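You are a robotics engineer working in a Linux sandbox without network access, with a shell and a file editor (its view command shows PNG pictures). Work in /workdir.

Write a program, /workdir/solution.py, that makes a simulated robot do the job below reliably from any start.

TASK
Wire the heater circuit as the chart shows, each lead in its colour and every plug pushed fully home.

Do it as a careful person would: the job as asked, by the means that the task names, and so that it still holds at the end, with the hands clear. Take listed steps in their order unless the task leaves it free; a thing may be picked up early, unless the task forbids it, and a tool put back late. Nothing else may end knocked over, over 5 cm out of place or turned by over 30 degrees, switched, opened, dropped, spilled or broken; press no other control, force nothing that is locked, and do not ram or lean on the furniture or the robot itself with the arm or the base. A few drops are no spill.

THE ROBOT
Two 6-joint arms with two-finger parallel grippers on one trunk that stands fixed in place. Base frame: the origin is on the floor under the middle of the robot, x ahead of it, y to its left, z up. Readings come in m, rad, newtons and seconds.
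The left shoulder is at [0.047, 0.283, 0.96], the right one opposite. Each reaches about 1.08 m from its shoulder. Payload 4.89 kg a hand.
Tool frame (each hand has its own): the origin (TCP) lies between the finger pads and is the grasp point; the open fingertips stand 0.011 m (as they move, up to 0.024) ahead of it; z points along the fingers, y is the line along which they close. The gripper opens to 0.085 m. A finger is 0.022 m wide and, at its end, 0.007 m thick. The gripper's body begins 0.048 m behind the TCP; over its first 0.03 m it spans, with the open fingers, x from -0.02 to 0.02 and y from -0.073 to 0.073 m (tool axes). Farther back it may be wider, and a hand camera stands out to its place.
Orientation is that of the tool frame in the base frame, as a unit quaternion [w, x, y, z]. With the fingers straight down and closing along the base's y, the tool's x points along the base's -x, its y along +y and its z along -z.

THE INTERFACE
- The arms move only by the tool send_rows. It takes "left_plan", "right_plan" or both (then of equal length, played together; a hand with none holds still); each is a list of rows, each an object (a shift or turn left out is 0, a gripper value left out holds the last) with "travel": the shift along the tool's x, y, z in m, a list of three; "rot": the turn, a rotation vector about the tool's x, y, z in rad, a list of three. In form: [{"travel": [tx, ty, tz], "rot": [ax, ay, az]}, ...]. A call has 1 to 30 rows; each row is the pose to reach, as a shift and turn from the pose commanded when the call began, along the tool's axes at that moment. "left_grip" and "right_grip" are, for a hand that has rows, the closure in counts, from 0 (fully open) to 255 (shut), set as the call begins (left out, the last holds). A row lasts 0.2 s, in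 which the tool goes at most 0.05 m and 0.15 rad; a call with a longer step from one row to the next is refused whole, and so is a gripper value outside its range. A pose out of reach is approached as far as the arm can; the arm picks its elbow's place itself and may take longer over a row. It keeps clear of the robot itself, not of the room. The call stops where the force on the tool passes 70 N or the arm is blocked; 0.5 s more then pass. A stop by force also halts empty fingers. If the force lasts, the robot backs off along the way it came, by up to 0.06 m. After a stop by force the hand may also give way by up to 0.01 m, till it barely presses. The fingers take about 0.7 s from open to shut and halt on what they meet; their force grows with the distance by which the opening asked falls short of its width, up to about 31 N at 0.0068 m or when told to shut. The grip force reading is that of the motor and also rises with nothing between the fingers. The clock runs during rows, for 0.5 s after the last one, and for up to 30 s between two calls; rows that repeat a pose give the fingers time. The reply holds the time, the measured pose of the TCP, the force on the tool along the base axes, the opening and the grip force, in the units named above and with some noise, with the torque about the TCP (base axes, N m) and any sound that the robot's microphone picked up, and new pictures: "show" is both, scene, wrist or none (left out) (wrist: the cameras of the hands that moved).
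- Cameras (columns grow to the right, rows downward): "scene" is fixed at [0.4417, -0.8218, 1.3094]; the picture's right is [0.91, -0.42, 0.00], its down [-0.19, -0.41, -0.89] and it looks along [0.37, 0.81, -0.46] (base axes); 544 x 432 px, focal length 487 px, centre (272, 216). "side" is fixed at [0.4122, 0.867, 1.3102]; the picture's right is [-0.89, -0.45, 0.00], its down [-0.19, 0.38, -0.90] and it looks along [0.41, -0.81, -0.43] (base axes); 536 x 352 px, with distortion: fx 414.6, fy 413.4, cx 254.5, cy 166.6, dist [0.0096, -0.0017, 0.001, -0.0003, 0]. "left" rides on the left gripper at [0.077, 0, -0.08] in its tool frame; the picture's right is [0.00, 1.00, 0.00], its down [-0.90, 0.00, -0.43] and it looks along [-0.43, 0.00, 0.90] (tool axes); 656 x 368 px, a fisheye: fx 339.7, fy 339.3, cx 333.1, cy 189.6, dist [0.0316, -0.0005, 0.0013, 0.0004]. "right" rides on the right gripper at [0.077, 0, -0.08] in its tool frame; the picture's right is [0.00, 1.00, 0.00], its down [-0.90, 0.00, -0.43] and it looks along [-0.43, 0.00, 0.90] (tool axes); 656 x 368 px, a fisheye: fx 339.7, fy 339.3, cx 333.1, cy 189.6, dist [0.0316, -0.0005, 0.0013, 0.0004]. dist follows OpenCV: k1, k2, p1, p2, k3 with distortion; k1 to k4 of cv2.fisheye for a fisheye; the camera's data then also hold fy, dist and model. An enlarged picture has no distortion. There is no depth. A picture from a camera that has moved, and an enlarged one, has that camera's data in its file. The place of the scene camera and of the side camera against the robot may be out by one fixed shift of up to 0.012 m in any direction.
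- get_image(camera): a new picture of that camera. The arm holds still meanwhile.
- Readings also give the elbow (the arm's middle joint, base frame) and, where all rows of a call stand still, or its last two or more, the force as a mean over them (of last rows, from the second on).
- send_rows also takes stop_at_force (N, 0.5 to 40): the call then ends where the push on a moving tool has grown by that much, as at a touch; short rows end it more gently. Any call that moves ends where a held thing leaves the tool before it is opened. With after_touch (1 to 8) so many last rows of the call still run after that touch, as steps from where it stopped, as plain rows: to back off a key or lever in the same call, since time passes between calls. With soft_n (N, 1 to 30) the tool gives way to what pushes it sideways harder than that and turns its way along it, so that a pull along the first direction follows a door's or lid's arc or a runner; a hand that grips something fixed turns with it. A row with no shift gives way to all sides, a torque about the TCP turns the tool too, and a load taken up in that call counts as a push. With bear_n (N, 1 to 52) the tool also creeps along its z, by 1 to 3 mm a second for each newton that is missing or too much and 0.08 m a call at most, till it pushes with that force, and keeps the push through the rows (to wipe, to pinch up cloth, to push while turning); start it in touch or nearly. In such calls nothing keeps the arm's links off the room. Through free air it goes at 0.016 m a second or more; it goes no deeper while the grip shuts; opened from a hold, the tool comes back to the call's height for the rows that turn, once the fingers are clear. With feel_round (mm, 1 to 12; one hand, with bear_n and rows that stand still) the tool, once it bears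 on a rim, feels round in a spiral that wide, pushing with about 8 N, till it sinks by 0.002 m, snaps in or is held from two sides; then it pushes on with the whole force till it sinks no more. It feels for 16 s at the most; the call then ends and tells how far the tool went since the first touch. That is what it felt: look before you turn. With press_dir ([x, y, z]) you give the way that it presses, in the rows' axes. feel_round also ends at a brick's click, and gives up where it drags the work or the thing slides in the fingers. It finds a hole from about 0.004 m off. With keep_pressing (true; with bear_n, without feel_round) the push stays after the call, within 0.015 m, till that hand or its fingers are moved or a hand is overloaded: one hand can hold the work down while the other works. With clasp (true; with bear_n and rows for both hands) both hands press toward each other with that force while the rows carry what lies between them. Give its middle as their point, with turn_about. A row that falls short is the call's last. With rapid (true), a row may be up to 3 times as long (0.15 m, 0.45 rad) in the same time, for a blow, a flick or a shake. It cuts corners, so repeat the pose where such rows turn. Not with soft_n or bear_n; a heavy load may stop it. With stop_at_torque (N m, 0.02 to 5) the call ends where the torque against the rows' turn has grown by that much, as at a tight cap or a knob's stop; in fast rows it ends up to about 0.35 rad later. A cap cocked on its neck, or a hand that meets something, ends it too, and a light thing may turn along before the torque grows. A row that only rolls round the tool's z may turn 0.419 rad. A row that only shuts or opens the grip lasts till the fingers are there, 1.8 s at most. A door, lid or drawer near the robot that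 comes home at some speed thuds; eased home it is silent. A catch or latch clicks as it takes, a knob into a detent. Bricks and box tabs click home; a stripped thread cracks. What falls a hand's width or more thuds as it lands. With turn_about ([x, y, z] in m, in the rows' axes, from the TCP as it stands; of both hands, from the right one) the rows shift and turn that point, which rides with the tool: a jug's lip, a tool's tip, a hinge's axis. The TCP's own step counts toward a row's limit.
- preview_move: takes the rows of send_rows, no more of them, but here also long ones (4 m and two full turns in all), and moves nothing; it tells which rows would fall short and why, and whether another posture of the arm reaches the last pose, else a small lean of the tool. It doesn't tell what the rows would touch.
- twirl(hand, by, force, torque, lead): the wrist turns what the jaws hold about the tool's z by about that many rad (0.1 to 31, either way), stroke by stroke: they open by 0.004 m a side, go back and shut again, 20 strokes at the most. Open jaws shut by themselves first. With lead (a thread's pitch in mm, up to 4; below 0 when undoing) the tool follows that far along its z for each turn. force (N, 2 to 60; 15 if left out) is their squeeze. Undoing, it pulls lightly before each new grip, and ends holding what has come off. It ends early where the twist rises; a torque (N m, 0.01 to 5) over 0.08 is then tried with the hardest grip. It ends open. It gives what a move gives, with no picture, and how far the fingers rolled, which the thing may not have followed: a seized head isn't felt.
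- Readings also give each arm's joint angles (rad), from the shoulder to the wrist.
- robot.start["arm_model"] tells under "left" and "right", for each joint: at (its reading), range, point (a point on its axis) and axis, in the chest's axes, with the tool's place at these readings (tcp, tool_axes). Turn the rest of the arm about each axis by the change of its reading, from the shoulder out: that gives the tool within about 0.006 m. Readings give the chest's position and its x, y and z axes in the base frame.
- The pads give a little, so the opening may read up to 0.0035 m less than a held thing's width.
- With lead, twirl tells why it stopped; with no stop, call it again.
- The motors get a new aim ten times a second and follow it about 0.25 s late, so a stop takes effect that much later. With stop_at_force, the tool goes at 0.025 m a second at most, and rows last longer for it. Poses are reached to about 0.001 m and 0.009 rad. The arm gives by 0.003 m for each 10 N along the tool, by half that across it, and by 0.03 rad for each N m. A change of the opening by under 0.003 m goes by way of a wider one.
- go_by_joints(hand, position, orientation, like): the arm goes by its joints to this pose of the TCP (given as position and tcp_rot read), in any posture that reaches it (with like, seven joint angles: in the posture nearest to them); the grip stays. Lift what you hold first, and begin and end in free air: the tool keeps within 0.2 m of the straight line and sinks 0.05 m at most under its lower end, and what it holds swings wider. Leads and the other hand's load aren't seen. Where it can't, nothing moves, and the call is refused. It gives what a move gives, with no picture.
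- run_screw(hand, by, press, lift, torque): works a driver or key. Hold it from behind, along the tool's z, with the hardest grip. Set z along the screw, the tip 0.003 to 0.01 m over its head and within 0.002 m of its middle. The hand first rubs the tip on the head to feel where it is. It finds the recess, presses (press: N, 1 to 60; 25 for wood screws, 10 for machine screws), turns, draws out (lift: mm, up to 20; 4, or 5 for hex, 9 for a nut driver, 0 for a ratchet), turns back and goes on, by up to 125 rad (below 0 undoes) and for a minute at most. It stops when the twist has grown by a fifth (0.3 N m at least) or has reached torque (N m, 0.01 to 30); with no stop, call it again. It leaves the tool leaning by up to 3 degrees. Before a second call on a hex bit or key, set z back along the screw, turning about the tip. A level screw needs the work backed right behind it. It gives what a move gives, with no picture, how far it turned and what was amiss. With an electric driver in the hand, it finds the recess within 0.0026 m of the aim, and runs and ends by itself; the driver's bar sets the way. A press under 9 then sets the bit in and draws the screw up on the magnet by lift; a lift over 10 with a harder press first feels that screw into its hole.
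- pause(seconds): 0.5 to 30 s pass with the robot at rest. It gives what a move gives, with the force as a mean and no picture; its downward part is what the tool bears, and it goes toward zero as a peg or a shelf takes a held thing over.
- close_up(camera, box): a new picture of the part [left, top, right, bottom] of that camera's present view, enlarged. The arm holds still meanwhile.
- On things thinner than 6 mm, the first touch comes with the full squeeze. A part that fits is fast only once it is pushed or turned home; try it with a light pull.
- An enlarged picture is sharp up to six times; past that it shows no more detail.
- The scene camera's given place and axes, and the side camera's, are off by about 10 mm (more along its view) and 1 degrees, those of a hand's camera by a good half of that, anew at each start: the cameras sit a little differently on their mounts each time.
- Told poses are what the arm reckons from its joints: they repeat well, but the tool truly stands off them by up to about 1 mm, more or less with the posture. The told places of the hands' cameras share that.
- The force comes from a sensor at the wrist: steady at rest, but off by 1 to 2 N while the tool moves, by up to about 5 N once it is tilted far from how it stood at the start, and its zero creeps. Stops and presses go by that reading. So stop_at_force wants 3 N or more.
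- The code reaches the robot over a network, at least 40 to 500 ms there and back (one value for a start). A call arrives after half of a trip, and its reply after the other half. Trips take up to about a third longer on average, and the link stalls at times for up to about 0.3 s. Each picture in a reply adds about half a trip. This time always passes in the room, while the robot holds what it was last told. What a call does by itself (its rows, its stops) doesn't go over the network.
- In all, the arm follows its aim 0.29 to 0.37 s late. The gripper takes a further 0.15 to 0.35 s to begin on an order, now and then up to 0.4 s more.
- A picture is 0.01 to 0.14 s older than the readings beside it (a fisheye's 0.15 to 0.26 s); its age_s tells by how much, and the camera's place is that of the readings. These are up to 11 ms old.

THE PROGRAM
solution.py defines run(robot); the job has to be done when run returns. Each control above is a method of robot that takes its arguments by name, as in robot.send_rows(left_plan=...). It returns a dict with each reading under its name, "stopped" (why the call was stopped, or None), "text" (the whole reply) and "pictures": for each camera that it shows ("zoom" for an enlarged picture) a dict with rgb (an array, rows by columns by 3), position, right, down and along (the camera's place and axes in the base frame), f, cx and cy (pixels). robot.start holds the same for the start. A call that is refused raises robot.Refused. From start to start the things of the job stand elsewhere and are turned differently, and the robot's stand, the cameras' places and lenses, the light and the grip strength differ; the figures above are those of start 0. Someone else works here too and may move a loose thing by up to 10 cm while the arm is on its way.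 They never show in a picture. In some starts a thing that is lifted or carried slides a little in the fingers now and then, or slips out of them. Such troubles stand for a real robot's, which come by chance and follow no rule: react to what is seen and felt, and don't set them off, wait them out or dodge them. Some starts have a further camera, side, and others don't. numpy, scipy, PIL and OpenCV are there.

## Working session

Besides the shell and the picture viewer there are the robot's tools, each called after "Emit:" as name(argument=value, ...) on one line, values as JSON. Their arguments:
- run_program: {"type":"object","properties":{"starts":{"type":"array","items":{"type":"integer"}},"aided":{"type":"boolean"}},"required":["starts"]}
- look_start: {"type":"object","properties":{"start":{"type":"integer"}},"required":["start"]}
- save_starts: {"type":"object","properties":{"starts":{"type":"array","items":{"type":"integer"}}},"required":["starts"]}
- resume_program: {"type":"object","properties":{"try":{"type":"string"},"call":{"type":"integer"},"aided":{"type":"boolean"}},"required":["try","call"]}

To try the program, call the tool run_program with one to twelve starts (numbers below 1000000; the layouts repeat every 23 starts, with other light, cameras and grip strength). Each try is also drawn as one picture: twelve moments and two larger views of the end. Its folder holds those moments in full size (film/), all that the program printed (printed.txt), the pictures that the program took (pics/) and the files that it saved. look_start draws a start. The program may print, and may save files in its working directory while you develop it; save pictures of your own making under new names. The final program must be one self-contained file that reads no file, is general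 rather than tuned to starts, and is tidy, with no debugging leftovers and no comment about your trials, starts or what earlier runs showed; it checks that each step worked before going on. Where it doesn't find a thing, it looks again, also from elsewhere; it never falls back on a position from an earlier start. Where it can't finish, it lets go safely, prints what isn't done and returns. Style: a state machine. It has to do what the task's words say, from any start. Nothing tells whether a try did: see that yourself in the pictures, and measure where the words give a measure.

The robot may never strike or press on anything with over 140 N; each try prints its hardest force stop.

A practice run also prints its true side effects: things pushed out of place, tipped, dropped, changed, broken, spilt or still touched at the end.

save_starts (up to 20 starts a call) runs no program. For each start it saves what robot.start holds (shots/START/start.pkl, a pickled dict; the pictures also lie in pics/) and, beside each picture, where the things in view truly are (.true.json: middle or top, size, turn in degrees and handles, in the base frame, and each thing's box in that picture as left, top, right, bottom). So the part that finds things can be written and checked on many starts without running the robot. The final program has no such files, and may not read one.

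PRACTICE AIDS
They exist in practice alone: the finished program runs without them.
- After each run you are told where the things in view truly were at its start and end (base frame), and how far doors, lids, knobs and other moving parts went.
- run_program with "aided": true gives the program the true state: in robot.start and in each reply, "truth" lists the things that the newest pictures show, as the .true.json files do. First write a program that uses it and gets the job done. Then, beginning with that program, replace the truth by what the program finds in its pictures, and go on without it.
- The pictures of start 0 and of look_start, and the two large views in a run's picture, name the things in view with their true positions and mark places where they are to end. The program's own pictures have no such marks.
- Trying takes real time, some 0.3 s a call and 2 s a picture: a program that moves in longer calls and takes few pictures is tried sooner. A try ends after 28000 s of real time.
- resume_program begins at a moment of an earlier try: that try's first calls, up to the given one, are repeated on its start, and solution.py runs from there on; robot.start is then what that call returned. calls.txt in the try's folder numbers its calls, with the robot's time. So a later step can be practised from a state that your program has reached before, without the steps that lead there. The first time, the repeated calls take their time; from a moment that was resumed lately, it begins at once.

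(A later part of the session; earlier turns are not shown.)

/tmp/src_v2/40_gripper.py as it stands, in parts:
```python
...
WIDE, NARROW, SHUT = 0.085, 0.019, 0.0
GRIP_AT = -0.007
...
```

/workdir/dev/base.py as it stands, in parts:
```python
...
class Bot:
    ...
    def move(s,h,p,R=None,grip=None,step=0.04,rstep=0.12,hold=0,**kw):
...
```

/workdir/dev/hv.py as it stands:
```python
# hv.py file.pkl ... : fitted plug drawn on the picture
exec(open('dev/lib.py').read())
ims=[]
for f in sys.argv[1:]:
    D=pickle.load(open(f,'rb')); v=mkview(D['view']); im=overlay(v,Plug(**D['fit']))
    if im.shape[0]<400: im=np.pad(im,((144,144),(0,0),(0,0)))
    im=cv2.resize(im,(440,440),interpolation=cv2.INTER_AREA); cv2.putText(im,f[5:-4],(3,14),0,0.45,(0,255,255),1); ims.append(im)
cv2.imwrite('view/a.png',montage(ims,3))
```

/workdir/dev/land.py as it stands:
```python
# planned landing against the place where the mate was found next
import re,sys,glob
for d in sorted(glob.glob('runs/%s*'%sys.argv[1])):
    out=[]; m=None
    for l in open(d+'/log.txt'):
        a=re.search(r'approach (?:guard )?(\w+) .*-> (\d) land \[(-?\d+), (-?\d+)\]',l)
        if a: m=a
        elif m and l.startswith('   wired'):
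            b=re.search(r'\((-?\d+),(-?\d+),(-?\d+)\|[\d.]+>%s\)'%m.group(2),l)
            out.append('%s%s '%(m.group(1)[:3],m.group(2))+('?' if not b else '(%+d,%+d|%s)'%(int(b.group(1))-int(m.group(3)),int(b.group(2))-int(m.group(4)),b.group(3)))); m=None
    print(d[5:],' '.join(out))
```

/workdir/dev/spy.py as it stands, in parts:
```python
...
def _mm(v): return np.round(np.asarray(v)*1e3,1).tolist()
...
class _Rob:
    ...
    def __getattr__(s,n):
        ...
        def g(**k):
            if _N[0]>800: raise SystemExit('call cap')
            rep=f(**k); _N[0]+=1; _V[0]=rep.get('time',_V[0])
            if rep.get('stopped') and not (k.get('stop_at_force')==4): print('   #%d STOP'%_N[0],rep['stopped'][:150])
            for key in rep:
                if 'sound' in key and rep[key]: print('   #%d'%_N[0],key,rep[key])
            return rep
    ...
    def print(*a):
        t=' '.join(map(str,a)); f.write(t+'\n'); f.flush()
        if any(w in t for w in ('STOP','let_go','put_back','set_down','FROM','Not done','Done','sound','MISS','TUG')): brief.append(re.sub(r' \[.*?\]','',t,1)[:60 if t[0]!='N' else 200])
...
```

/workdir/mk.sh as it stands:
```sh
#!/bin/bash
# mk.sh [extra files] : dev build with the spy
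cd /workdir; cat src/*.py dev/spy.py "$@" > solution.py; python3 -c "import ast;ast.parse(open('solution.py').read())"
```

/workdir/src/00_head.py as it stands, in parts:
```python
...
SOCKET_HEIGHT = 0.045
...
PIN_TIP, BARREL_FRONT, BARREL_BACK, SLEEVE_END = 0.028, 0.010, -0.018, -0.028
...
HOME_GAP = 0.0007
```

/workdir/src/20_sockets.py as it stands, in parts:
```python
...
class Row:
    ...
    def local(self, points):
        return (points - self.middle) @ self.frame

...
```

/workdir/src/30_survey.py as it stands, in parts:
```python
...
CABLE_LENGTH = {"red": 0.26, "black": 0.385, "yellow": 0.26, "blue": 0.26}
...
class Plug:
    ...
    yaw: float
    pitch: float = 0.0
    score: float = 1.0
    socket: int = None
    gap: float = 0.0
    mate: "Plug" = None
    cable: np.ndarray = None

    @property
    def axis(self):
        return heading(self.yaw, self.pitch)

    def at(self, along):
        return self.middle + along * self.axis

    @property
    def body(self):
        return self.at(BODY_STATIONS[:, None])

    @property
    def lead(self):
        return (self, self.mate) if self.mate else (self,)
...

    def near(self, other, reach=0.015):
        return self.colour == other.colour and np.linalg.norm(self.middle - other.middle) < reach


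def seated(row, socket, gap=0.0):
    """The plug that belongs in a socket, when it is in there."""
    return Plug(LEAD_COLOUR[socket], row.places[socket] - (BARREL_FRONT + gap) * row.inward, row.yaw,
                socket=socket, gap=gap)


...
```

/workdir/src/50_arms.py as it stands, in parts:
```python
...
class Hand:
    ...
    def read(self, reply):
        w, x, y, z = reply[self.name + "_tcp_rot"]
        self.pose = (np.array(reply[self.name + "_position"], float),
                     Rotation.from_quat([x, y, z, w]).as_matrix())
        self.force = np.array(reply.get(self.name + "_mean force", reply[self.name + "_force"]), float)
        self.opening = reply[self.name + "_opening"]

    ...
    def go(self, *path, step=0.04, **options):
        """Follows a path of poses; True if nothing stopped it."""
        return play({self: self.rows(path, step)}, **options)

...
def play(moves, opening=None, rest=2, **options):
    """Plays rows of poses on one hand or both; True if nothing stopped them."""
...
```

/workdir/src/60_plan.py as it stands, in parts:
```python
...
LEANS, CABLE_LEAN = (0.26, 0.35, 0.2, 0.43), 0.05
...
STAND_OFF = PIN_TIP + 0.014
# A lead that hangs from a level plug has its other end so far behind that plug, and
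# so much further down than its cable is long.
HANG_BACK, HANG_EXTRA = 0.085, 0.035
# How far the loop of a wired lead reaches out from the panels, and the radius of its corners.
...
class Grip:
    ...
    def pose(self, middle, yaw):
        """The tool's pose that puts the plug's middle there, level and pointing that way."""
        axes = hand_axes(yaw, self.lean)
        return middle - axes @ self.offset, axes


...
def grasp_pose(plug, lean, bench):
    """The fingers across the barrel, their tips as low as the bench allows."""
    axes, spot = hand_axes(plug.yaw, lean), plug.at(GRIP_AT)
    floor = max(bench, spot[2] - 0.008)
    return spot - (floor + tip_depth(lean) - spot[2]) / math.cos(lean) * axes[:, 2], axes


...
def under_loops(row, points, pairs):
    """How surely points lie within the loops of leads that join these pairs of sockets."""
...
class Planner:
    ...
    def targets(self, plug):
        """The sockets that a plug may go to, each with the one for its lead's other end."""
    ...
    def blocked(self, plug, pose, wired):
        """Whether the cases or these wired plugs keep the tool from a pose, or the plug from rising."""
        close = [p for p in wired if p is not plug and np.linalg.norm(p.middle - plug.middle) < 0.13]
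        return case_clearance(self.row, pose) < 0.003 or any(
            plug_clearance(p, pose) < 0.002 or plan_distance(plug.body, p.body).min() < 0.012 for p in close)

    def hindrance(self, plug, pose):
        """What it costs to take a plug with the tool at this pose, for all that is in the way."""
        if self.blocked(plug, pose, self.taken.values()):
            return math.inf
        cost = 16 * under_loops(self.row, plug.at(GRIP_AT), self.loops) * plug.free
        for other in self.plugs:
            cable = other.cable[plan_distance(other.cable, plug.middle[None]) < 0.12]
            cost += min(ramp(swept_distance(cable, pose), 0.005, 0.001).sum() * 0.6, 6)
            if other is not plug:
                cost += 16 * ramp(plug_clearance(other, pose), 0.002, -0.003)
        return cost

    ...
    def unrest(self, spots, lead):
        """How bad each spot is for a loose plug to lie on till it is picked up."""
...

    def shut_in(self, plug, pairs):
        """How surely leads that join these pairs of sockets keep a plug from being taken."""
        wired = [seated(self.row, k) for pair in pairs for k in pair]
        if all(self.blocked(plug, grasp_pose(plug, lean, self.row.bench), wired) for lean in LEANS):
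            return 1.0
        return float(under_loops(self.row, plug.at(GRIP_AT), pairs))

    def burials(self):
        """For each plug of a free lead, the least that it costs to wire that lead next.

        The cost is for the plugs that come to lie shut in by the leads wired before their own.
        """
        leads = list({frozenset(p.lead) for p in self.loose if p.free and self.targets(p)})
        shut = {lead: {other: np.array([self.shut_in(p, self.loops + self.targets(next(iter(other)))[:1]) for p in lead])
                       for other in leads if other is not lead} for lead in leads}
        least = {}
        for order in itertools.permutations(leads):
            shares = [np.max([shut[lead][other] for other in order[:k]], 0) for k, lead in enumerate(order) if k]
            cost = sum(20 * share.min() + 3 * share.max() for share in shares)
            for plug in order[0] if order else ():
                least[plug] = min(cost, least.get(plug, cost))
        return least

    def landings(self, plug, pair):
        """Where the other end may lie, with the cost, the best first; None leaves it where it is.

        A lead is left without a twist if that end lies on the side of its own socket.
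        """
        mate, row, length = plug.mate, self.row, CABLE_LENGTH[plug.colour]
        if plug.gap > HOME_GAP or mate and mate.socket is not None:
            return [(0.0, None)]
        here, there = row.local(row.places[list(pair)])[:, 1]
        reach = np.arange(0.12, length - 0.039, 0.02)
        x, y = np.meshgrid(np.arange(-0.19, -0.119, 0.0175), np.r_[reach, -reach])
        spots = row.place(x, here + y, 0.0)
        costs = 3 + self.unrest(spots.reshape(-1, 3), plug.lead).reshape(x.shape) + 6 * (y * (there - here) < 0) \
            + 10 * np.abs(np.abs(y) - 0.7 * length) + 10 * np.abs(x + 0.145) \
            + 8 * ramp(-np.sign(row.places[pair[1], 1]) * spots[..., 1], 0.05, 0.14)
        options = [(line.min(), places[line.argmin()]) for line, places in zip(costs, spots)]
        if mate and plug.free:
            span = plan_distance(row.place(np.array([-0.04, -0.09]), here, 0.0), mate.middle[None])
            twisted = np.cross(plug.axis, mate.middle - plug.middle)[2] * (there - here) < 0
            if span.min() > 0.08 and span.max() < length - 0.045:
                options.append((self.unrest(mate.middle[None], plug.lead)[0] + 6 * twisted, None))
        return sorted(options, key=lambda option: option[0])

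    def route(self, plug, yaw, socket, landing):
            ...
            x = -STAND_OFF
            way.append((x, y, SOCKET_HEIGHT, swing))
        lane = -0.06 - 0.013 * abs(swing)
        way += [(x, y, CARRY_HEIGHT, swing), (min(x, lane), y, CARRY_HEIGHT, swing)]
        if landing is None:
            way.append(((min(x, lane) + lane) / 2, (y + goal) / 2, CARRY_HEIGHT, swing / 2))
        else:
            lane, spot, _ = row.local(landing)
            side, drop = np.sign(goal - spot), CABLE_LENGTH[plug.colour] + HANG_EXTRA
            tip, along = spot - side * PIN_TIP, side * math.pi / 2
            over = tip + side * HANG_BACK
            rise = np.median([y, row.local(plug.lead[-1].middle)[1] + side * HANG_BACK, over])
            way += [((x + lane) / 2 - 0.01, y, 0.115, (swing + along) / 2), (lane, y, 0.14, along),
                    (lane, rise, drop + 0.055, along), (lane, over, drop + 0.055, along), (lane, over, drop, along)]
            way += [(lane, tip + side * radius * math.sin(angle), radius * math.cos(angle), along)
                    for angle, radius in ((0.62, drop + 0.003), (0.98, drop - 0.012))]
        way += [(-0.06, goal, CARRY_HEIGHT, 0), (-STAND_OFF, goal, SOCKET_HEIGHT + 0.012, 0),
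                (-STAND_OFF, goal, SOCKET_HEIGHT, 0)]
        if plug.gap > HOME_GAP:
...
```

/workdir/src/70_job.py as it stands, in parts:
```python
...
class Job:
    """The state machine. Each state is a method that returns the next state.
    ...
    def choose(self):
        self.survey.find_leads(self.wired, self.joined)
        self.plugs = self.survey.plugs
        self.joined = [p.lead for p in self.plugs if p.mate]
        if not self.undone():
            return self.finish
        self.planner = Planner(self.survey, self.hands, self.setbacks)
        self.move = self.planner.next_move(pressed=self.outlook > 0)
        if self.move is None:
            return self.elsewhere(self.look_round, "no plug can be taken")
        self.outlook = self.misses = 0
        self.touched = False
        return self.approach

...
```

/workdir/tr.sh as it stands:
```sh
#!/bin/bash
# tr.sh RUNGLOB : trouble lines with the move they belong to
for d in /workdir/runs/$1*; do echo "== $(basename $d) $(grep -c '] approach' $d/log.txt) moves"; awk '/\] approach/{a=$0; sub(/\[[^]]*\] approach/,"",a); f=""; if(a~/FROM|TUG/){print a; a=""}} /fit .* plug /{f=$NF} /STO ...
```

View /workdir/view/a.png

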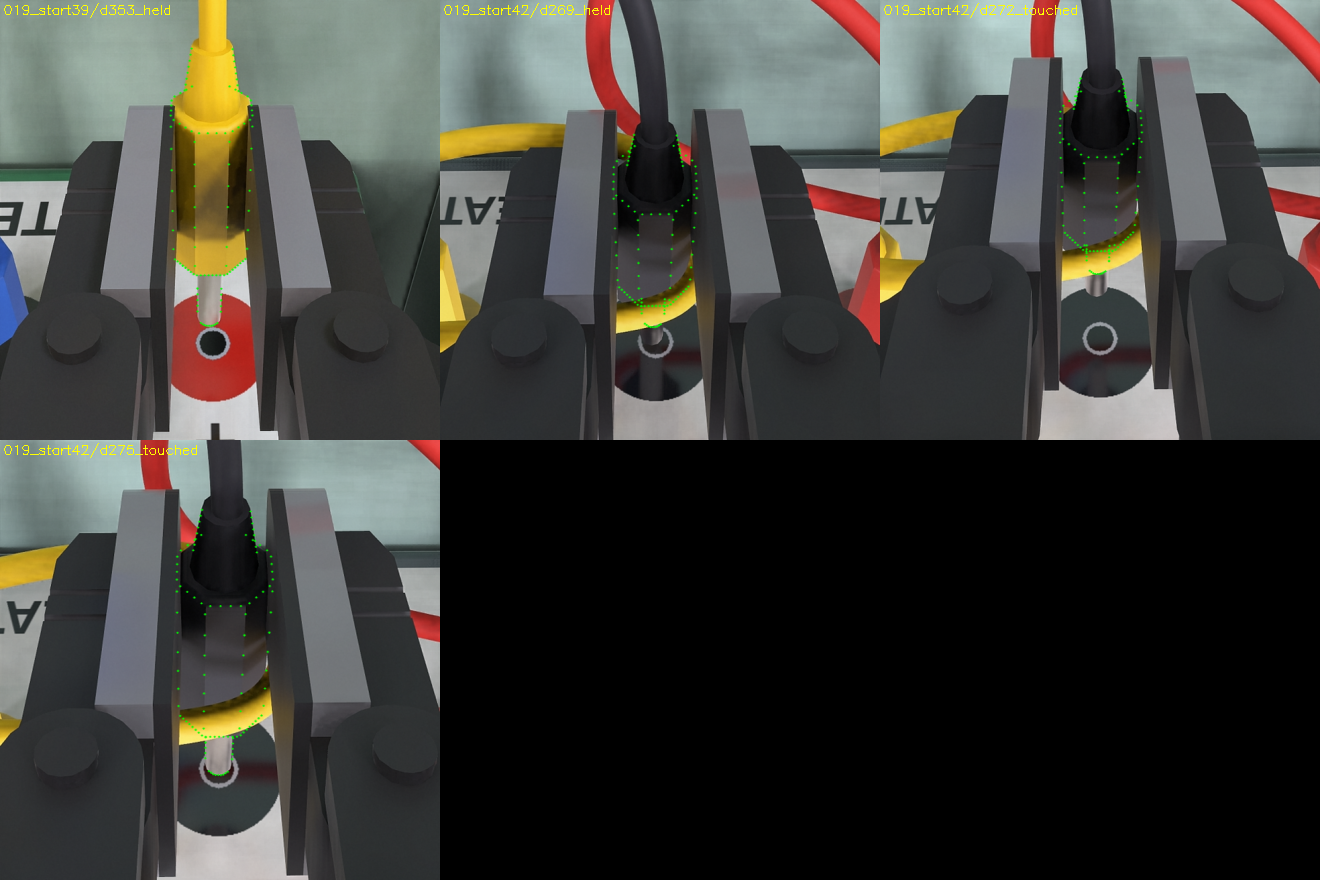

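```bash
cd /workdir
python3 - <<'EOF'
def sub(f,a,b):
    s=open(f).read(); assert s.count(a)==1,(f,a); open(f,'w').write(s.replace(a,b))
sub('/workdir/src/30_survey.py','''    def near(self, other, reach=0.015):''','''    @property
    def curl(self):
        """1 if its cable bends round to its left, -1 if to its right."""
        return np.sign(np.cross(self.axis, self.cable[-1] - self.middle)[2])

    def near(self, other, reach=0.015):''')
f='/workdir/src/60_plan.py'
sub(f,'''# A lead that hangs from a level plug has its other end so far behind that plug, and
# so much further down than its cable is long.
HANG_BACK, HANG_EXTRA = 0.085, 0.035''','''# A lead that hangs from a level plug has its other end so far behind that plug, so far to the
# side of its curl, and so much further down than its cable is long.
HANG_BACK, HANG_ASIDE, HANG_EXTRA = 0.085, 0.022, 0.035''')
sub(f,'''        A lead is left without a twist if that end lies on the side of its own socket.
''','''        A lead keeps its curl: its other end lies best on that side, and its socket should too.
''')
sub(f,'''        costs = 3 + self.unrest(spots.reshape(-1, 3), plug.lead).reshape(x.shape) + 6 * (y * (there - here) < 0) \\
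''','''        twist = 6 * (plug.curl * (there - here) < 0)
        costs = 3 + twist + self.unrest(spots.reshape(-1, 3), plug.lead).reshape(x.shape) + 7 * (plug.curl * y < 0) \\
''')
sub(f,'''            twisted = np.cross(plug.axis, mate.middle - plug.middle)[2] * (there - here) < 0
            if span.min() > 0.08 and span.max() < length - 0.045:
                options.append((self.unrest(mate.middle[None], plug.lead)[0] + 6 * twisted, None))
''','''            if span.min() > 0.08 and span.max() < length - 0.045:
                options.append((twist + self.unrest(mate.middle[None], plug.lead)[0] + 6 * self.covering(mate), None))
''')
sub(f,'''            side, drop = np.sign(goal - spot), CABLE_LENGTH[plug.colour] + HANG_EXTRA
''','''            side, drop = np.sign(goal - spot), CABLE_LENGTH[plug.colour] + HANG_EXTRA
            lane += side * plug.curl * HANG_ASIDE
''')
sub(f,'''    def hindrance(self, plug, pose):''','''    def covering(self, plug, more=()):
        """How surely a plug would catch on the loops of the wired leads, or on some more, when it is lifted."""
        barrel, pin = under_loops(self.row, plug.at(np.array([[GRIP_AT], [PIN_TIP]])), [*self.loops, *more])
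        return max(barrel, 0.5 * pin)

    def hindrance(self, plug, pose):''')
sub(f,'''        cost = 16 * under_loops(self.row, plug.at(GRIP_AT), self.loops) * plug.free
''','''        cost = 16 * self.covering(plug) * plug.free
''')
sub(f,'''    def shut_in(self, plug, pairs):
        """How surely leads that join these pairs of sockets keep a plug from being taken."""
        wired = [seated(self.row, k) for pair in pairs for k in pair]
        if all(self.blocked(plug, grasp_pose(plug, lean, self.row.bench), wired) for lean in LEANS):
            return 1.0
        return float(under_loops(self.row, plug.at(GRIP_AT), pairs))
''','''    def shut_in(self, plug, lead):
        """How surely a plug can no longer be taken once another lead is wired."""
        pair = self.targets(next(iter(lead)))[0]
        wired = [*self.taken.values(), *(seated(self.row, k) for k in pair)]
        if all(self.blocked(plug, grasp_pose(plug, lean, self.row.bench), wired) for lean in LEANS):
            return 1.0
        return self.covering(plug, [pair])
''')
sub(f,'''        shut = {lead: {other: np.array([self.shut_in(p, self.loops + self.targets(next(iter(other)))[:1]) for p in lead])
                       for other in leads if other is not lead} for lead in leads}
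''','''        shut = {(lead, other): [self.shut_in(p, other) for p in lead] for lead, other in itertools.permutations(leads, 2)}
''')
sub(f,"np.max([shut[lead][other] for other","np.max([shut[lead, other] for other")
f='/workdir/src/70_job.py'
sub(f,'''        self.outlook = self.misses = 0
        self.touched = False
''','''        if self.move.plug.socket is not None and self.move.landing is not None:
            self.setbacks.append(self.move)
        self.outlook = self.misses = 0
        self.touched = False
''')
EOF
sed -i "s/tw='' if m.landing is None else.*/tw=' T'*bool(m.plug.curl*(m.socket-b)<0)+(' X'*bool(m.landing is not None and m.plug.curl*(m.landing[1]-S.row.places[m.socket,1])<0))/" dev/t19.py; python3 dev/t19.py
```

```text
11 3s red>1 b6 (-172,-120) | blu>9 b6 (-138,180) | yel>8 b3 (-137,180) | bla>0g b0 (-172,-120) | red>3 b0 stay
17 3s blu>7 b6 (-137,-180) | yel>8 b3 (-120,180) | red>4 b3 (-155,200) | bla>5g b0 (-137,260) T X | red>1 b0 stay
1 2s red>4 b4 (-137,180) | bla>5g b2 (-137,260) | blu>9g b0 (-155,180) | yel>8 b0 stay | red>2 b0 (-137,180)
10 2s blu>9 b3 stay | red>4 b3 stay | bla>0 b3 (-137,-280) | red>1 b0 (-172,-220) | yel>6 b0 (-155,-180)
13 3s blu>9 b0 stay | red>4 b0 (-155,200) | bla>5 b0 stay | red>2 b0 (-138,180) | yel>8 b0 (-172,180)
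14 2s blu>7 b3 (-137,-180) | red>4 b3 (-137,200) | bla>0 b3 (-137,-280) | yel>8 b0 (-172,160) | red>2 b0 (-137,180)
16 2s red>4 b8 stay | red>1 b5 (-173,-120) | bla>5g b2 (-155,-280) X | blu>7 b3 stay | yel>8g b0 (-173,180)
19 2s red>4 b6 (-137,180) | red>2 b6 (-138,180) | bla>5g b3 (-173,260) | blu>9g b3 (-155,180) | yel>8g b0 (-173,180)
2 2s blu>9 b2 (-137,220) | red>4 b2 (-137,200) | bla>5 b2 (-137,260) | yel>8g b0 (-172,180) | red>2 b0 (-137,180)
21 3s blu>9 b5 (-137,160) | yel>8g b4 (-137,120) | bla>0 b4 (-137,-220) | red>3g b2 (-155,-140) | red>1g b0 (-172,-220)
3 3s red>4 b1 (-120,160) | red>2 b1 (-137,180) | bla>5g b0 (-172,260) | blu>7 b0 (-137,-180) | yel>8 b0 (-172,180)
4 1s red>4 b3 stay | bla>5 b3 stay | blu>7 b3 stay | yel>8 b0 (-172,180) | red>2 b0 (-137,180)
7 1s red>3 b4 stay | bla>5g b1 (-137,260) | red>1 b1 stay | blu>9g b0 (-155,180) | yel>8 b0 (-172,180)
8 2s bla>5 b3 stay | blu>9 b3 stay | red>1 b3 stay | red>3g b0 (-155,-140) | yel>8 b0 stay
```

```bash
cd /workdir && cat > dev/drop.py <<'EOF'

# practice only: drop the plug at a random point of some carries, to exercise the recovery
_rng=np.random.default_rng(); _drops=[0]; _c0=Job.carry
def _carry(s):
    m,hand=s.move,s.move.hand
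    if m.socket is not None and m.plug.gap<=HOME_GAP and _drops[0]<3 and _rng.random()<0.3:
        rows=hand.rows([s.grip.pose(a,b) for a,b in m.route],0.03); k=int(_rng.integers(3,len(rows)))
        if play({hand:rows[:k]},rest=0):
            hand.go(hand.aim,opening=0.03,rest=2); hand.go(hand.aim,opening=SHUT,rest=1); _drops[0]+=1
            print('#%d DROP let_go at'%_N[0],_mm(s.row.local(hand.pose[0])+[0,s.row.middle[1],SOCKET_HEIGHT]),'yaw %d'%math.degrees(math.atan2(-hand.pose[1][0,1],hand.pose[1][1,1])))
        return s.let_go
    return _c0(s)
Job.carry=_carry
EOF
sed -i 's#/^Not done/{print}#/^Not done|DROP/{print}#' tr.sh; sed -i 's/_N\[0\]>800/_N[0]>900/' dev/spy.py; ./mk.sh dev/drop.py
```

```text
(no output)
```

Emit:
run_program(starts=[47,48,50,52,53,54,55,56,57,58,59,60])

```text
start 47: the program crashed; ended at 1593 s after 901 calls; force stops 2, the hardest at 109 N; side effects: none; picture: runs/021_start47/film.png
truly, at the start (base frame, m): red lead middle [0.746, 0.455, 0.743]; red plug middle [0.843, 0.488, 0.746], turned -103.0 degrees; red plug middle [0.818, 0.381, 0.746], turned -103.0 degrees; red lead middle [0.765, 0.196, 0.743]; red plug middle [0.862, 0.233, 0.746], turned -102.0 degrees; red plug middle [0.84, 0.125, 0.746], turned -102.0 degrees; black lead middle [0.698, -0.039, 0.743]; black plug middle [0.814, 0.074, 0.746], turned -91.0 degrees; black plug middle [0.778, -0.173, 0.746], turned -99.0 degrees; yellow lead middle [0.735, -0.379, 0.743]; yellow plug middle [0.811, -0.309, 0.746], turned -80.0 degrees; yellow plug middle [0.831, -0.418, 0.746], turned -80.0 degrees; blue lead middle [0.695, -0.086, 0.744]; blue plug middle [0.763, -0.015, 0.746], turned -76.0 degrees; blue plug middle [0.795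, -0.103, 0.746], turned -69.0 degrees
truly, at the end (base frame, m): red lead middle [0.795, 0.182, 0.765]; red plug middle [0.88, 0.22, 0.785], turned -90.0 degrees; red plug middle [0.88, 0.145, 0.785], turned -90.0 degrees; red lead middle [0.861, 0.106, 0.789]; red plug middle [0.878, 0.105, 0.785], turned 90.0 degrees; red plug middle [0.88, 0.02, 0.785], turned -91.0 degrees; black lead middle [0.794, 0.118, 0.765]; black plug middle [0.88, 0.26, 0.785], turned -90.0 degrees; black plug middle [0.88, -0.02, 0.785], turned -90.0 degrees; yellow lead middle [0.823, -0.103, 0.787]; yellow plug middle [0.88, -0.06, 0.785], turned 90.0 degrees; yellow plug middle [0.88, -0.185, 0.785], turned -90.0 degrees; blue lead middle [0.797, -0.163, 0.768]; blue plug middle [0.88, -0.1, 0.785], turned -90.0 degrees; blue plug middle [0.88, -0.225, 0.785], turned -90.0 degrees; wiring chart middle [1.192, 0.075, 0.897], turned -91.0 degrees
29 #725 approach red (878,104) FROM 3 gap 2.3 left yaw 0 lean 1; #824 approach red (878,104) FROM 3 gap 2.3 left yaw 0 lean 1; #871 approach red (878,104) FROM 3 gap 2.3 left yaw 0 lean 1 3285
call cap

start 48: the program ran to its end; ended at 756 s after 400 calls; force stops 0; side effects: none; picture: runs/021_start48/film.png
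truly, at the start (base frame, m): red lead middle [0.771, 0.439, 0.743]; red plug middle [0.875, 0.437, 0.746], turned -123.0 degrees; red plug middle [0.815, 0.345, 0.746], turned -123.0 degrees; red lead middle [0.695, 0.059, 0.743]; red plug middle [0.741, 0.147, 0.746], turned -60.0 degrees; red plug middle [0.801, 0.057, 0.746], turned -62.0 degrees; black lead middle [0.68, 0.007, 0.743]; black plug middle [0.797, 0.103, 0.746], turned -99.0 degrees; black plug middle [0.764, -0.124, 0.746], turned -101.0 degrees; yellow lead middle [0.628, -0.292, 0.743]; yellow plug middle [0.705, -0.229, 0.746], turned -84.0 degrees; yellow plug middle [0.724, -0.322, 0.746], turned -76.0 degrees; blue lead middle [0.72, -0.219, 0.743]; blue plug middle [0.805, -0.163, 0.746], turned -88.0 degrees; blue plug middle [0.81, -0.273, 0.746], turned -89.0 degrees
truly, at the end (base frame, m): red lead middle [0.744, 0.132, 0.769]; red plug middle [0.83, 0.17, 0.785], turned -90.0 degrees; red plug middle [0.83, 0.095, 0.785], turned -90.0 degrees; red lead middle [0.744, 0.014, 0.767]; red plug middle [0.83, 0.055, 0.785], turned -90.0 degrees; red plug middle [0.83, -0.03, 0.785], turned -90.0 degrees; black lead middle [0.746, 0.069, 0.759]; black plug middle [0.83, 0.21, 0.785], turned -90.0 degrees; black plug middle [0.83, -0.07, 0.785], turned -90.0 degrees; yellow lead middle [0.746, -0.174, 0.769]; yellow plug middle [0.83, -0.11, 0.785], turned -90.0 degrees; yellow plug middle [0.83, -0.235, 0.785], turned -90.0 degrees; blue lead middle [0.747, -0.213, 0.766]; blue plug middle [0.83, -0.15, 0.785], turned -90.0 degrees; blue plug middle [0.83, -0.275, 0.785], turned -90.0 degrees
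7 #156 DROP let_go at yaw -89; #156 let_go z 152.4 open 0.0; Done: all ten plugs are home. 1874

start 50: the program ran to its end; ended at 636 s after 405 calls; force stops 0; side effects: none; picture: runs/021_start50/film.png
truly, at the start (base frame, m): red lead middle [0.773, 0.439, 0.743]; red plug middle [0.871, 0.471, 0.746], turned -104.0 degrees; red plug middle [0.844, 0.365, 0.746], turned -104.0 degrees; red lead middle [0.728, 0.117, 0.743]; red plug middle [0.778, 0.207, 0.746], turned -61.0 degrees; red plug middle [0.832, 0.112, 0.746], turned -61.0 degrees; black lead middle [0.644, -0.081, 0.739]; black plug middle [0.707, 0.057, 0.746], turned -71.0 degrees; black plug middle [0.776, -0.16, 0.746], turned -72.0 degrees; yellow lead middle [0.825, -0.315, 0.743]; yellow plug middle [0.928, -0.31, 0.746], turned -119.0 degrees; yellow plug middle [0.875, -0.406, 0.746], turned -119.0 degrees; blue lead middle [0.672, -0.138, 0.743]; blue plug middle [0.768, -0.101, 0.746], turned -100.0 degrees; blue plug middle [0.748, -0.209, 0.746], turned -101.0 degrees
truly, at the end (base frame, m): red lead middle [0.795, 0.182, 0.766]; red plug middle [0.88, 0.22, 0.785], turned -90.0 degrees; red plug middle [0.88, 0.145, 0.785], turned -90.0 degrees; red lead middle [0.792, 0.062, 0.774]; red plug middle [0.88, 0.105, 0.785], turned -90.0 degrees; red plug middle [0.88, 0.02, 0.785], turned -90.0 degrees; black lead middle [0.787, 0.117, 0.763]; black plug middle [0.88, -0.02, 0.785], turned -90.0 degrees; black plug middle [0.88, 0.26, 0.785], turned -90.0 degrees; yellow lead middle [0.795, -0.123, 0.772]; yellow plug middle [0.88, -0.06, 0.785], turned -90.0 degrees; yellow plug middle [0.88, -0.185, 0.785], turned -90.0 degrees; blue lead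 middle [0.796, -0.162, 0.771]; blue plug middle [0.88, -0.1, 0.785], turned -90.0 degrees; blue plug middle [0.88, -0.225, 0.785], turned -90.0 degrees
7 #160 DROP let_go at yaw 14; #160 let_go z 83.4 open 0.0; Done: all ten plugs are home. 1714

start 52: the program ran to its end; ended at 607 s after 400 calls; force stops 0; side effects: none; picture: runs/021_start52/film.png
truly, at the start (base frame, m): red lead middle [0.643, 0.423, 0.744]; red plug middle [0.678, 0.524, 0.746], turned -49.0 degrees; red plug middle [0.743, 0.434, 0.746], turned -49.0 degrees; red lead middle [0.659, 0.35, 0.743]; red plug middle [0.762, 0.359, 0.746], turned -117.0 degrees; red plug middle [0.712, 0.261, 0.746], turned -117.0 degrees; black lead middle [0.663, 0.032, 0.742]; black plug middle [0.801, 0.1, 0.746], turned -112.0 degrees; black plug middle [0.714, -0.113, 0.746], turned -112.0 degrees; yellow lead middle [0.754, -0.338, 0.743]; yellow plug middle [0.804, -0.247, 0.746], turned -61.0 degrees; yellow plug middle [0.857, -0.344, 0.746], turned -61.0 degrees; blue lead middle [0.691, -0.033, 0.743]; blue plug middle [0.755, 0.048, 0.746], turned -71.0 degrees; blue plug middle [0.792, -0.056, 0.746], turned -71.0 degrees
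truly, at the end (base frame, m): red lead middle [0.784, 0.206, 0.783]; red plug middle [0.83, 0.27, 0.785], turned -90.0 degrees; red plug middle [0.83, 0.195, 0.785], turned 90.0 degrees; red lead middle [0.79, 0.087, 0.784]; red plug middle [0.83, 0.155, 0.785], turned -90.0 degrees; red plug middle [0.83, 0.07, 0.785], turned 90.0 degrees; black lead middle [0.748, 0.168, 0.758]; black plug middle [0.83, 0.31, 0.785], turned -90.0 degrees; black plug middle [0.83, 0.03, 0.785], turned -90.0 degrees; yellow lead middle [0.746, -0.073, 0.77]; yellow plug middle [0.83, -0.01, 0.785], turned -90.0 degrees; yellow plug middle [0.83, -0.135, 0.785], turned -90.0 degrees; blue lead middle [0.747, -0.113, 0.767]; blue plug middle [0.83, -0.05, 0.785], turned -90.0 degrees; blue plug middle [0.83, -0.175, 0.785], turned -90.0 degrees; dropper middle [0.7, -0.785, 0.785], turned -90.0 degrees
7 #237 DROP let_go at yaw 18; #237 let_go z 85.1 open 0.0; Done: all ten plugs are home. 1703

start 53: the program ran to its end; ended at 622 s after 376 calls; force stops 0; side effects: none; picture: runs/021_start53/film.png
truly, at the start (base frame, m): red lead middle [0.625, 0.446, 0.743]; red plug middle [0.715, 0.495, 0.746], turned -94.0 degrees; red plug middle [0.708, 0.385, 0.746], turned -94.0 degrees; red lead middle [0.647, 0.278, 0.743]; red plug middle [0.74, 0.321, 0.746], turned -97.0 degrees; red plug middle [0.727, 0.212, 0.746], turned -97.0 degrees; black lead middle [0.691, -0.02, 0.742]; black plug middle [0.817, 0.069, 0.746], turned -103.0 degrees; black plug middle [0.764, -0.155, 0.746], turned -103.0 degrees; yellow lead middle [0.755, -0.378, 0.743]; yellow plug middle [0.802, -0.286, 0.746], turned -59.0 degrees; yellow plug middle [0.859, -0.381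, 0.746], turned -59.0 degrees; blue lead middle [0.618, -0.046, 0.743]; blue plug middle [0.717, -0.02, 0.746], turned -107.0 degrees; blue plug middle [0.686, -0.122, 0.746], turned -105.0 degrees
truly, at the end (base frame, m): red lead middle [0.781, 0.156, 0.783]; red plug middle [0.83, 0.22, 0.785], turned -90.0 degrees; red plug middle [0.83, 0.145, 0.785], turned 90.0 degrees; red lead middle [0.786, 0.035, 0.785]; red plug middle [0.83, 0.105, 0.785], turned -90.0 degrees; red plug middle [0.83, 0.02, 0.785], turned 90.0 degrees; black lead middle [0.742, 0.121, 0.772]; black plug middle [0.83, 0.26, 0.785], turned -90.0 degrees; black plug middle [0.83, -0.02, 0.785], turned -90.0 degrees; yellow lead middle [0.746, -0.123, 0.769]; yellow plug middle [0.83, -0.06, 0.785], turned -90.0 degrees; yellow plug middle [0.83, -0.185, 0.785], turned -90.0 degrees; blue lead middle [0.748, -0.162, 0.765]; blue plug middle [0.83, -0.1, 0.785], turned -90.0 degrees; blue plug middle [0.83, -0.225, 0.785], turned -90.0 degrees
5 #289 DROP let_go at yaw 54; #289 let_go z 104.2 open 0.0; Done: all ten plugs are home. 1724

start 54: the program ran to its end; ended at 852 s after 427 calls; force stops 0; side effects: none; picture: runs/021_start54/film.png
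truly, at the start (base frame, m): red lead middle [0.568, 0.391, 0.738]; red plug middle [0.639, 0.465, 0.746], turned -77.0 degrees; red plug middle [0.665, 0.358, 0.746], turned -77.0 degrees; red lead middle [0.712, 0.258, 0.743]; red plug middle [0.785, 0.331, 0.746], turned -77.0 degrees; red plug middle [0.809, 0.224, 0.746], turned -77.0 degrees; black lead middle [0.639, -0.115, 0.742]; black plug middle [0.668, 0.035, 0.746], turned -59.0 degrees; black plug middle [0.786, -0.162, 0.746], turned -59.0 degrees; yellow lead middle [0.641, -0.268, 0.743]; yellow plug middle [0.744, -0.277, 0.746], turned -127.0 degrees; yellow plug middle [0.678, -0.365, 0.746], turned -127.0 degrees; blue lead middle [0.635, -0.16, 0.744]; blue plug middle [0.72, -0.102, 0.746], turned -86.0 degrees; blue plug middle [0.725, -0.212, 0.746], turned -88.0 degrees
truly, at the end (base frame, m): red lead middle [0.787, 0.156, 0.783]; red plug middle [0.83, 0.22, 0.785], turned -90.0 degrees; red plug middle [0.83, 0.145, 0.785], turned 90.0 degrees; red lead middle [0.746, 0.061, 0.764]; red plug middle [0.83, 0.105, 0.785], turned -90.0 degrees; red plug middle [0.83, 0.02, 0.785], turned -90.0 degrees; black lead middle [0.745, 0.118, 0.76]; black plug middle [0.83, 0.26, 0.785], turned -90.0 degrees; black plug middle [0.83, -0.02, 0.785], turned -90.0 degrees; yellow lead middle [0.774, -0.102, 0.785]; yellow plug middle [0.83, -0.06, 0.785], turned 71.0 degrees; yellow plug middle [0.83, -0.185, 0.785], turned -90.0 degrees; blue lead middle [0.746, -0.163, 0.77]; blue plug middle [0.83, -0.1, 0.785], turned -90.0 degrees; blue plug middle [0.83, -0.225, 0.785], turned -90.0 degrees
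9 #337 approach guard yellow (688,-258) right yaw 0 lean 2 -> ; #344 let_go z 2.7 open 2.3; Done: all ten plugs are home. 1901

start 55: the program ran to its end; ended at 618 s after 384 calls; force stops 0; side effects: ci black lead a on the floor; ci black lead b on the floor; picture: runs/021_start55/film.png
truly, at the start (base frame, m): red lead middle [0.717, 0.315, 0.743]; red plug middle [0.813, 0.353, 0.746], turned -101.0 degrees; red plug middle [0.793, 0.245, 0.746], turned -100.0 degrees; red lead middle [0.617, 0.171, 0.744]; red plug middle [0.695, 0.239, 0.746], turned -80.0 degrees; red plug middle [0.712, 0.13, 0.746], turned -81.0 degrees; black lead middle [0.678, 0.112, 0.742]; black plug middle [0.799, 0.205, 0.746], turned -101.0 degrees; black plug middle [0.755, -0.021, 0.746], turned -101.0 degrees; yellow lead middle [0.744, -0.389, 0.743]; yellow plug middle [0.804, -0.305, 0.746], turned -67.0 degrees; yellow plug middle [0.846, -0.406, 0.746], turned -67.0 degrees; blue lead middle [0.658, -0.141, 0.743]; blue plug middle [0.744, -0.084, 0.746], turned -88.0 degrees; blue plug middle [0.747, -0.194, 0.746], turned -88.0 degrees
truly, at the end (base frame, m): red lead middle [0.744, 0.182, 0.769]; red plug middle [0.83, 0.22, 0.785], turned -90.0 degrees; red plug middle [0.83, 0.145, 0.785], turned -90.0 degrees; red lead middle [0.746, 0.063, 0.765]; red plug middle [0.83, 0.105, 0.785], turned -90.0 degrees; red plug middle [0.83, 0.02, 0.785], turned -90.0 degrees; black lead middle [0.367, 0.228, 0.003]; black plug middle [0.35, 0.02, 0.006], turned 16.0 degrees; black plug middle [0.456, 0.424, 0.009], turned 147.0 degrees; yellow lead middle [0.746, -0.122, 0.77]; yellow plug middle [0.83, -0.06, 0.785], turned -90.0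 degrees; yellow plug middle [0.83, -0.185, 0.785], turned -90.0 degrees; blue lead middle [0.746, -0.163, 0.77]; blue plug middle [0.83, -0.1, 0.785], turned -90.0 degrees; blue plug middle [0.83, -0.225, 0.785], turned -90.0 degrees
8 #343 DROP let_go at yaw -90; #343 let_go z 401.2 open 0.0; Not done (no plug can be taken): the black lead from supply - to heater - 1740

start 56: the program ran to its end; ended at 866 s after 446 calls; force stops 0; side effects: none; picture: runs/021_start56/film.png
truly, at the start (base frame, m): red lead middle [0.76, 0.369, 0.743]; red plug middle [0.836, 0.438, 0.746], turned -80.0 degrees; red plug middle [0.855, 0.33, 0.746], turned -80.0 degrees; red lead middle [0.597, 0.109, 0.742]; red plug middle [0.693, 0.147, 0.746], turned -101.0 degrees; red plug middle [0.672, 0.039, 0.746], turned -101.0 degrees; black lead middle [0.688, 0.028, 0.742]; black plug middle [0.785, 0.159, 0.746], turned -86.0 degrees; black plug middle [0.801, -0.07, 0.746], turned -86.0 degrees; yellow lead middle [0.779, -0.457, 0.743]; yellow plug middle [0.849, -0.381, 0.746], turned -75.0 degrees; yellow plug middle [0.878, -0.487, 0.746], turned -75.0 degrees; blue lead middle [0.653, -0.211, 0.743]; blue plug middle [0.739, -0.156, 0.746], turned -90.0 degrees; blue plug middle [0.74, -0.266, 0.746], turned -90.0 degrees
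truly, at the end (base frame, m): red lead middle [0.745, 0.133, 0.767]; red plug middle [0.83, 0.17, 0.785], turned -90.0 degrees; red plug middle [0.83, 0.095, 0.785], turned -90.0 degrees; red lead middle [0.743, 0.012, 0.773]; red plug middle [0.83, 0.055, 0.785], turned -90.0 degrees; red plug middle [0.83, -0.03, 0.785], turned -90.0 degrees; black lead middle [0.741, 0.064, 0.76]; black plug middle [0.83, 0.21, 0.785], turned -90.0 degrees; black plug middle [0.83, -0.07, 0.785], turned -90.0 degrees; yellow lead middle [0.746, -0.172, 0.769]; yellow plug middle [0.83, -0.11, 0.785], turned -90.0 degrees; yellow plug middle [0.83, -0.235, 0.785], turned -90.0 degrees; blue lead middle [0.744, -0.211, 0.778]; blue plug middle [0.83, -0.15, 0.785], turned -90.0 degrees; blue plug middle [0.83, -0.275, 0.785], turned -90.0 degrees
8 #368 DROP let_go at yaw -37; #368 let_go z 83.5 open 0.0; Done: all ten plugs are home. 2047

start 57: the program ran to its end; ended at 667 s after 425 calls; force stops 0; side effects: none; picture: runs/021_start57/film.png
truly, at the start (base frame, m): red lead middle [0.821, 0.474, 0.743]; red plug middle [0.923, 0.486, 0.746], turned -116.0 degrees; red plug middle [0.875, 0.387, 0.746], turned -116.0 degrees; red lead middle [0.606, 0.293, 0.742]; red plug middle [0.709, 0.293, 0.746], turned -122.0 degrees; red plug middle [0.65, 0.2, 0.746], turned -122.0 degrees; black lead middle [0.665, -0.021, 0.742]; black plug middle [0.799, 0.05, 0.746], turned -109.0 degrees; black plug middle [0.721, -0.164, 0.746], turned -111.0 degrees; yellow lead middle [0.767, -0.312, 0.743]; yellow plug middle [0.869, -0.302, 0.746], turned -116.0 degrees; yellow plug middle [0.821, -0.401, 0.746], turned -116.0 degrees; blue lead middle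 [0.696, -0.03, 0.743]; blue plug middle [0.797, -0.03, 0.746], turned -122.0 degrees; blue plug middle [0.747, -0.116, 0.746], turned -116.0 degrees
truly, at the end (base frame, m): red lead middle [0.746, 0.183, 0.762]; red plug middle [0.83, 0.22, 0.785], turned -90.0 degrees; red plug middle [0.83, 0.145, 0.785], turned -90.0 degrees; red lead middle [0.745, 0.06, 0.767]; red plug middle [0.83, 0.105, 0.785], turned -90.0 degrees; red plug middle [0.83, 0.02, 0.785], turned -90.0 degrees; black lead middle [0.743, 0.122, 0.763]; black plug middle [0.83, 0.26, 0.785], turned -90.0 degrees; black plug middle [0.83, -0.02, 0.785], turned -90.0 degrees; yellow lead middle [0.744, -0.122, 0.775]; yellow plug middle [0.83, -0.06, 0.785], turned -90.0 degrees; yellow plug middle [0.83, -0.185, 0.785], turned -90.0 degrees; blue lead middle [0.747, -0.165, 0.77]; blue plug middle [0.83, -0.1, 0.785], turned 90.0 degrees; blue plug middle [0.83, -0.225, 0.785], turned -90.0 degrees
6 #339 DROP let_go at yaw 27; #339 let_go z 102.7 open 0.0; Done: all ten plugs are home. 1868

start 58: the program ran to its end; ended at 577 s after 402 calls; force stops 0; side effects: none; picture: runs/021_start58/film.png
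truly, at the start (base frame, m): red lead middle [0.634, 0.369, 0.743]; red plug middle [0.682, 0.46, 0.746], turned -60.0 degrees; red plug middle [0.738, 0.365, 0.746], turned -60.0 degrees; red lead middle [0.675, 0.247, 0.743]; red plug middle [0.76, 0.306, 0.746], turned -88.0 degrees; red plug middle [0.764, 0.196, 0.746], turned -88.0 degrees; black lead middle [0.675, 0.041, 0.743]; black plug middle [0.758, 0.159, 0.746], turned -85.0 degrees; black plug middle [0.797, -0.059, 0.746], turned -86.0 degrees; yellow lead middle [0.781, -0.362, 0.743]; yellow plug middle [0.867, -0.305, 0.746], turned -88.0 degrees; yellow plug middle [0.87, -0.414, 0.746], turned -88.0 degrees; blue lead middle [0.689, -0.035, 0.743]; blue plug middle [0.789, 0.002, 0.746], turned -99.0 degrees; blue plug middle [0.762, -0.105, 0.746], turned -101.0 degrees
truly, at the end (base frame, m): red lead middle [0.785, 0.156, 0.787]; red plug middle [0.83, 0.22, 0.785], turned -90.0 degrees; red plug middle [0.83, 0.145, 0.785], turned 90.0 degrees; red lead middle [0.747, 0.071, 0.766]; red plug middle [0.83, 0.105, 0.785], turned -90.0 degrees; red plug middle [0.83, 0.02, 0.785], turned -90.0 degrees; black lead middle [0.739, 0.114, 0.762]; black plug middle [0.83, 0.26, 0.785], turned -90.0 degrees; black plug middle [0.83, -0.02, 0.785], turned -90.0 degrees; yellow lead middle [0.747, -0.123, 0.768]; yellow plug middle [0.83, -0.06, 0.785], turned -90.0 degrees; yellow plug middle [0.83, -0.185, 0.785], turned -90.0 degrees; blue lead middle [0.748, -0.162, 0.766]; blue plug middle [0.83, -0.1, 0.785], turned -90.0 degrees; blue plug middle [0.83, -0.225, 0.785], turned -90.0 degrees
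7 #181 DROP let_go at yaw 0; #181 let_go z 85.0 open 0.0; Done: all ten plugs are home. 1657

start 59: the program ran to its end; ended at 602 s after 350 calls; force stops 0; side effects: none; picture: runs/021_start59/film.png
truly, at the start (base frame, m): red lead middle [0.785, 0.348, 0.743]; red plug middle [0.865, 0.414, 0.746], turned -82.0 degrees; red plug middle [0.879, 0.305, 0.746], turned -82.0 degrees; red lead middle [0.716, 0.121, 0.743]; red plug middle [0.748, 0.219, 0.746], turned -50.0 degrees; red plug middle [0.818, 0.134, 0.746], turned -50.0 degrees; black lead middle [0.685, -0.078, 0.742]; black plug middle [0.746, 0.06, 0.746], turned -71.0 degrees; black plug middle [0.819, -0.158, 0.746], turned -71.0 degrees; yellow lead middle [0.818, -0.479, 0.743]; yellow plug middle [0.904, -0.422, 0.746], turned -88.0 degrees; yellow plug middle [0.907, -0.532, 0.746], turned -88.0 degrees; blue lead middle [0.667, -0.274, 0.743]; blue plug middle [0.728, -0.191, 0.746], turned -68.0 degrees; blue plug middle [0.769, -0.293, 0.746], turned -68.0 degrees
truly, at the end (base frame, m): red lead middle [0.793, 0.082, 0.771]; red plug middle [0.88, 0.12, 0.785], turned -90.0 degrees; red plug middle [0.88, 0.045, 0.785], turned -90.0 degrees; red lead middle [0.795, -0.038, 0.766]; red plug middle [0.88, 0.005, 0.785], turned -90.0 degrees; red plug middle [0.88, -0.08, 0.785], turned -90.0 degrees; black lead middle [0.791, 0.022, 0.769]; black plug middle [0.88, 0.16, 0.785], turned -90.0 degrees; black plug middle [0.88, -0.12, 0.785], turned -90.0 degrees; yellow lead middle [0.795, -0.223, 0.772]; yellow plug middle [0.88, -0.16, 0.785], turned -90.0 degrees; yellow plug middle [0.88, -0.285, 0.785], turned -90.0 degrees; blue lead middle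 [0.796, -0.262, 0.77]; blue plug middle [0.88, -0.2, 0.785], turned -90.0 degrees; blue plug middle [0.88, -0.325, 0.785], turned -90.0 degrees
3 #136 DROP let_go at yaw 0; #136 let_go z 83.7 open 0.0; Done: all ten plugs are home. 1641

start 60: the program ran to its end; ended at 610 s after 382 calls; force stops 0; side effects: none; picture: runs/021_start60/film.png
truly, at the start (base frame, m): red lead middle [0.717, 0.4, 0.743]; red plug middle [0.82, 0.408, 0.746], turned -118.0 degrees; red plug middle [0.769, 0.31, 0.746], turned -118.0 degrees; red lead middle [0.643, 0.19, 0.743]; red plug middle [0.723, 0.255, 0.746], turned -83.0 degrees; red plug middle [0.737, 0.146, 0.746], turned -83.0 degrees; black lead middle [0.689, -0.005, 0.742]; black plug middle [0.798, 0.103, 0.746], turned -94.0 degrees; black plug middle [0.781, -0.127, 0.746], turned -94.0 degrees; yellow lead middle [0.809, -0.378, 0.743]; yellow plug middle [0.911, -0.361, 0.746], turned -112.0 degrees; yellow plug middle [0.87, -0.463, 0.746], turned -112.0 degrees; blue lead middle [0.72, -0.288, 0.743]; blue plug middle [0.807, -0.233, 0.746], turned -90.0 degrees; blue plug middle [0.808, -0.344, 0.746], turned -90.0 degrees
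truly, at the end (base frame, m): red lead middle [0.744, 0.132, 0.769]; red plug middle [0.83, 0.17, 0.785], turned -90.0 degrees; red plug middle [0.83, 0.095, 0.785], turned -90.0 degrees; red lead middle [0.746, 0.011, 0.765]; red plug middle [0.83, 0.055, 0.785], turned -90.0 degrees; red plug middle [0.83, -0.03, 0.785], turned -90.0 degrees; black lead middle [0.742, 0.071, 0.766]; black plug middle [0.83, 0.21, 0.785], turned -90.0 degrees; black plug middle [0.83, -0.07, 0.785], turned -90.0 degrees; yellow lead middle [0.746, -0.173, 0.77]; yellow plug middle [0.83, -0.11, 0.785], turned -90.0 degrees; yellow plug middle [0.83, -0.235, 0.785], turned -90.0 degrees; blue lead middle [0.746, -0.212, 0.768]; blue plug middle [0.83, -0.15, 0.785], turned -90.0 degrees; blue plug middle [0.83, -0.275, 0.785], turned -90.0 degrees
5 #111 DROP let_go at yaw 0; #111 let_go z 84.1 open 0.0; Done: all ten plugs are home. 1705
```

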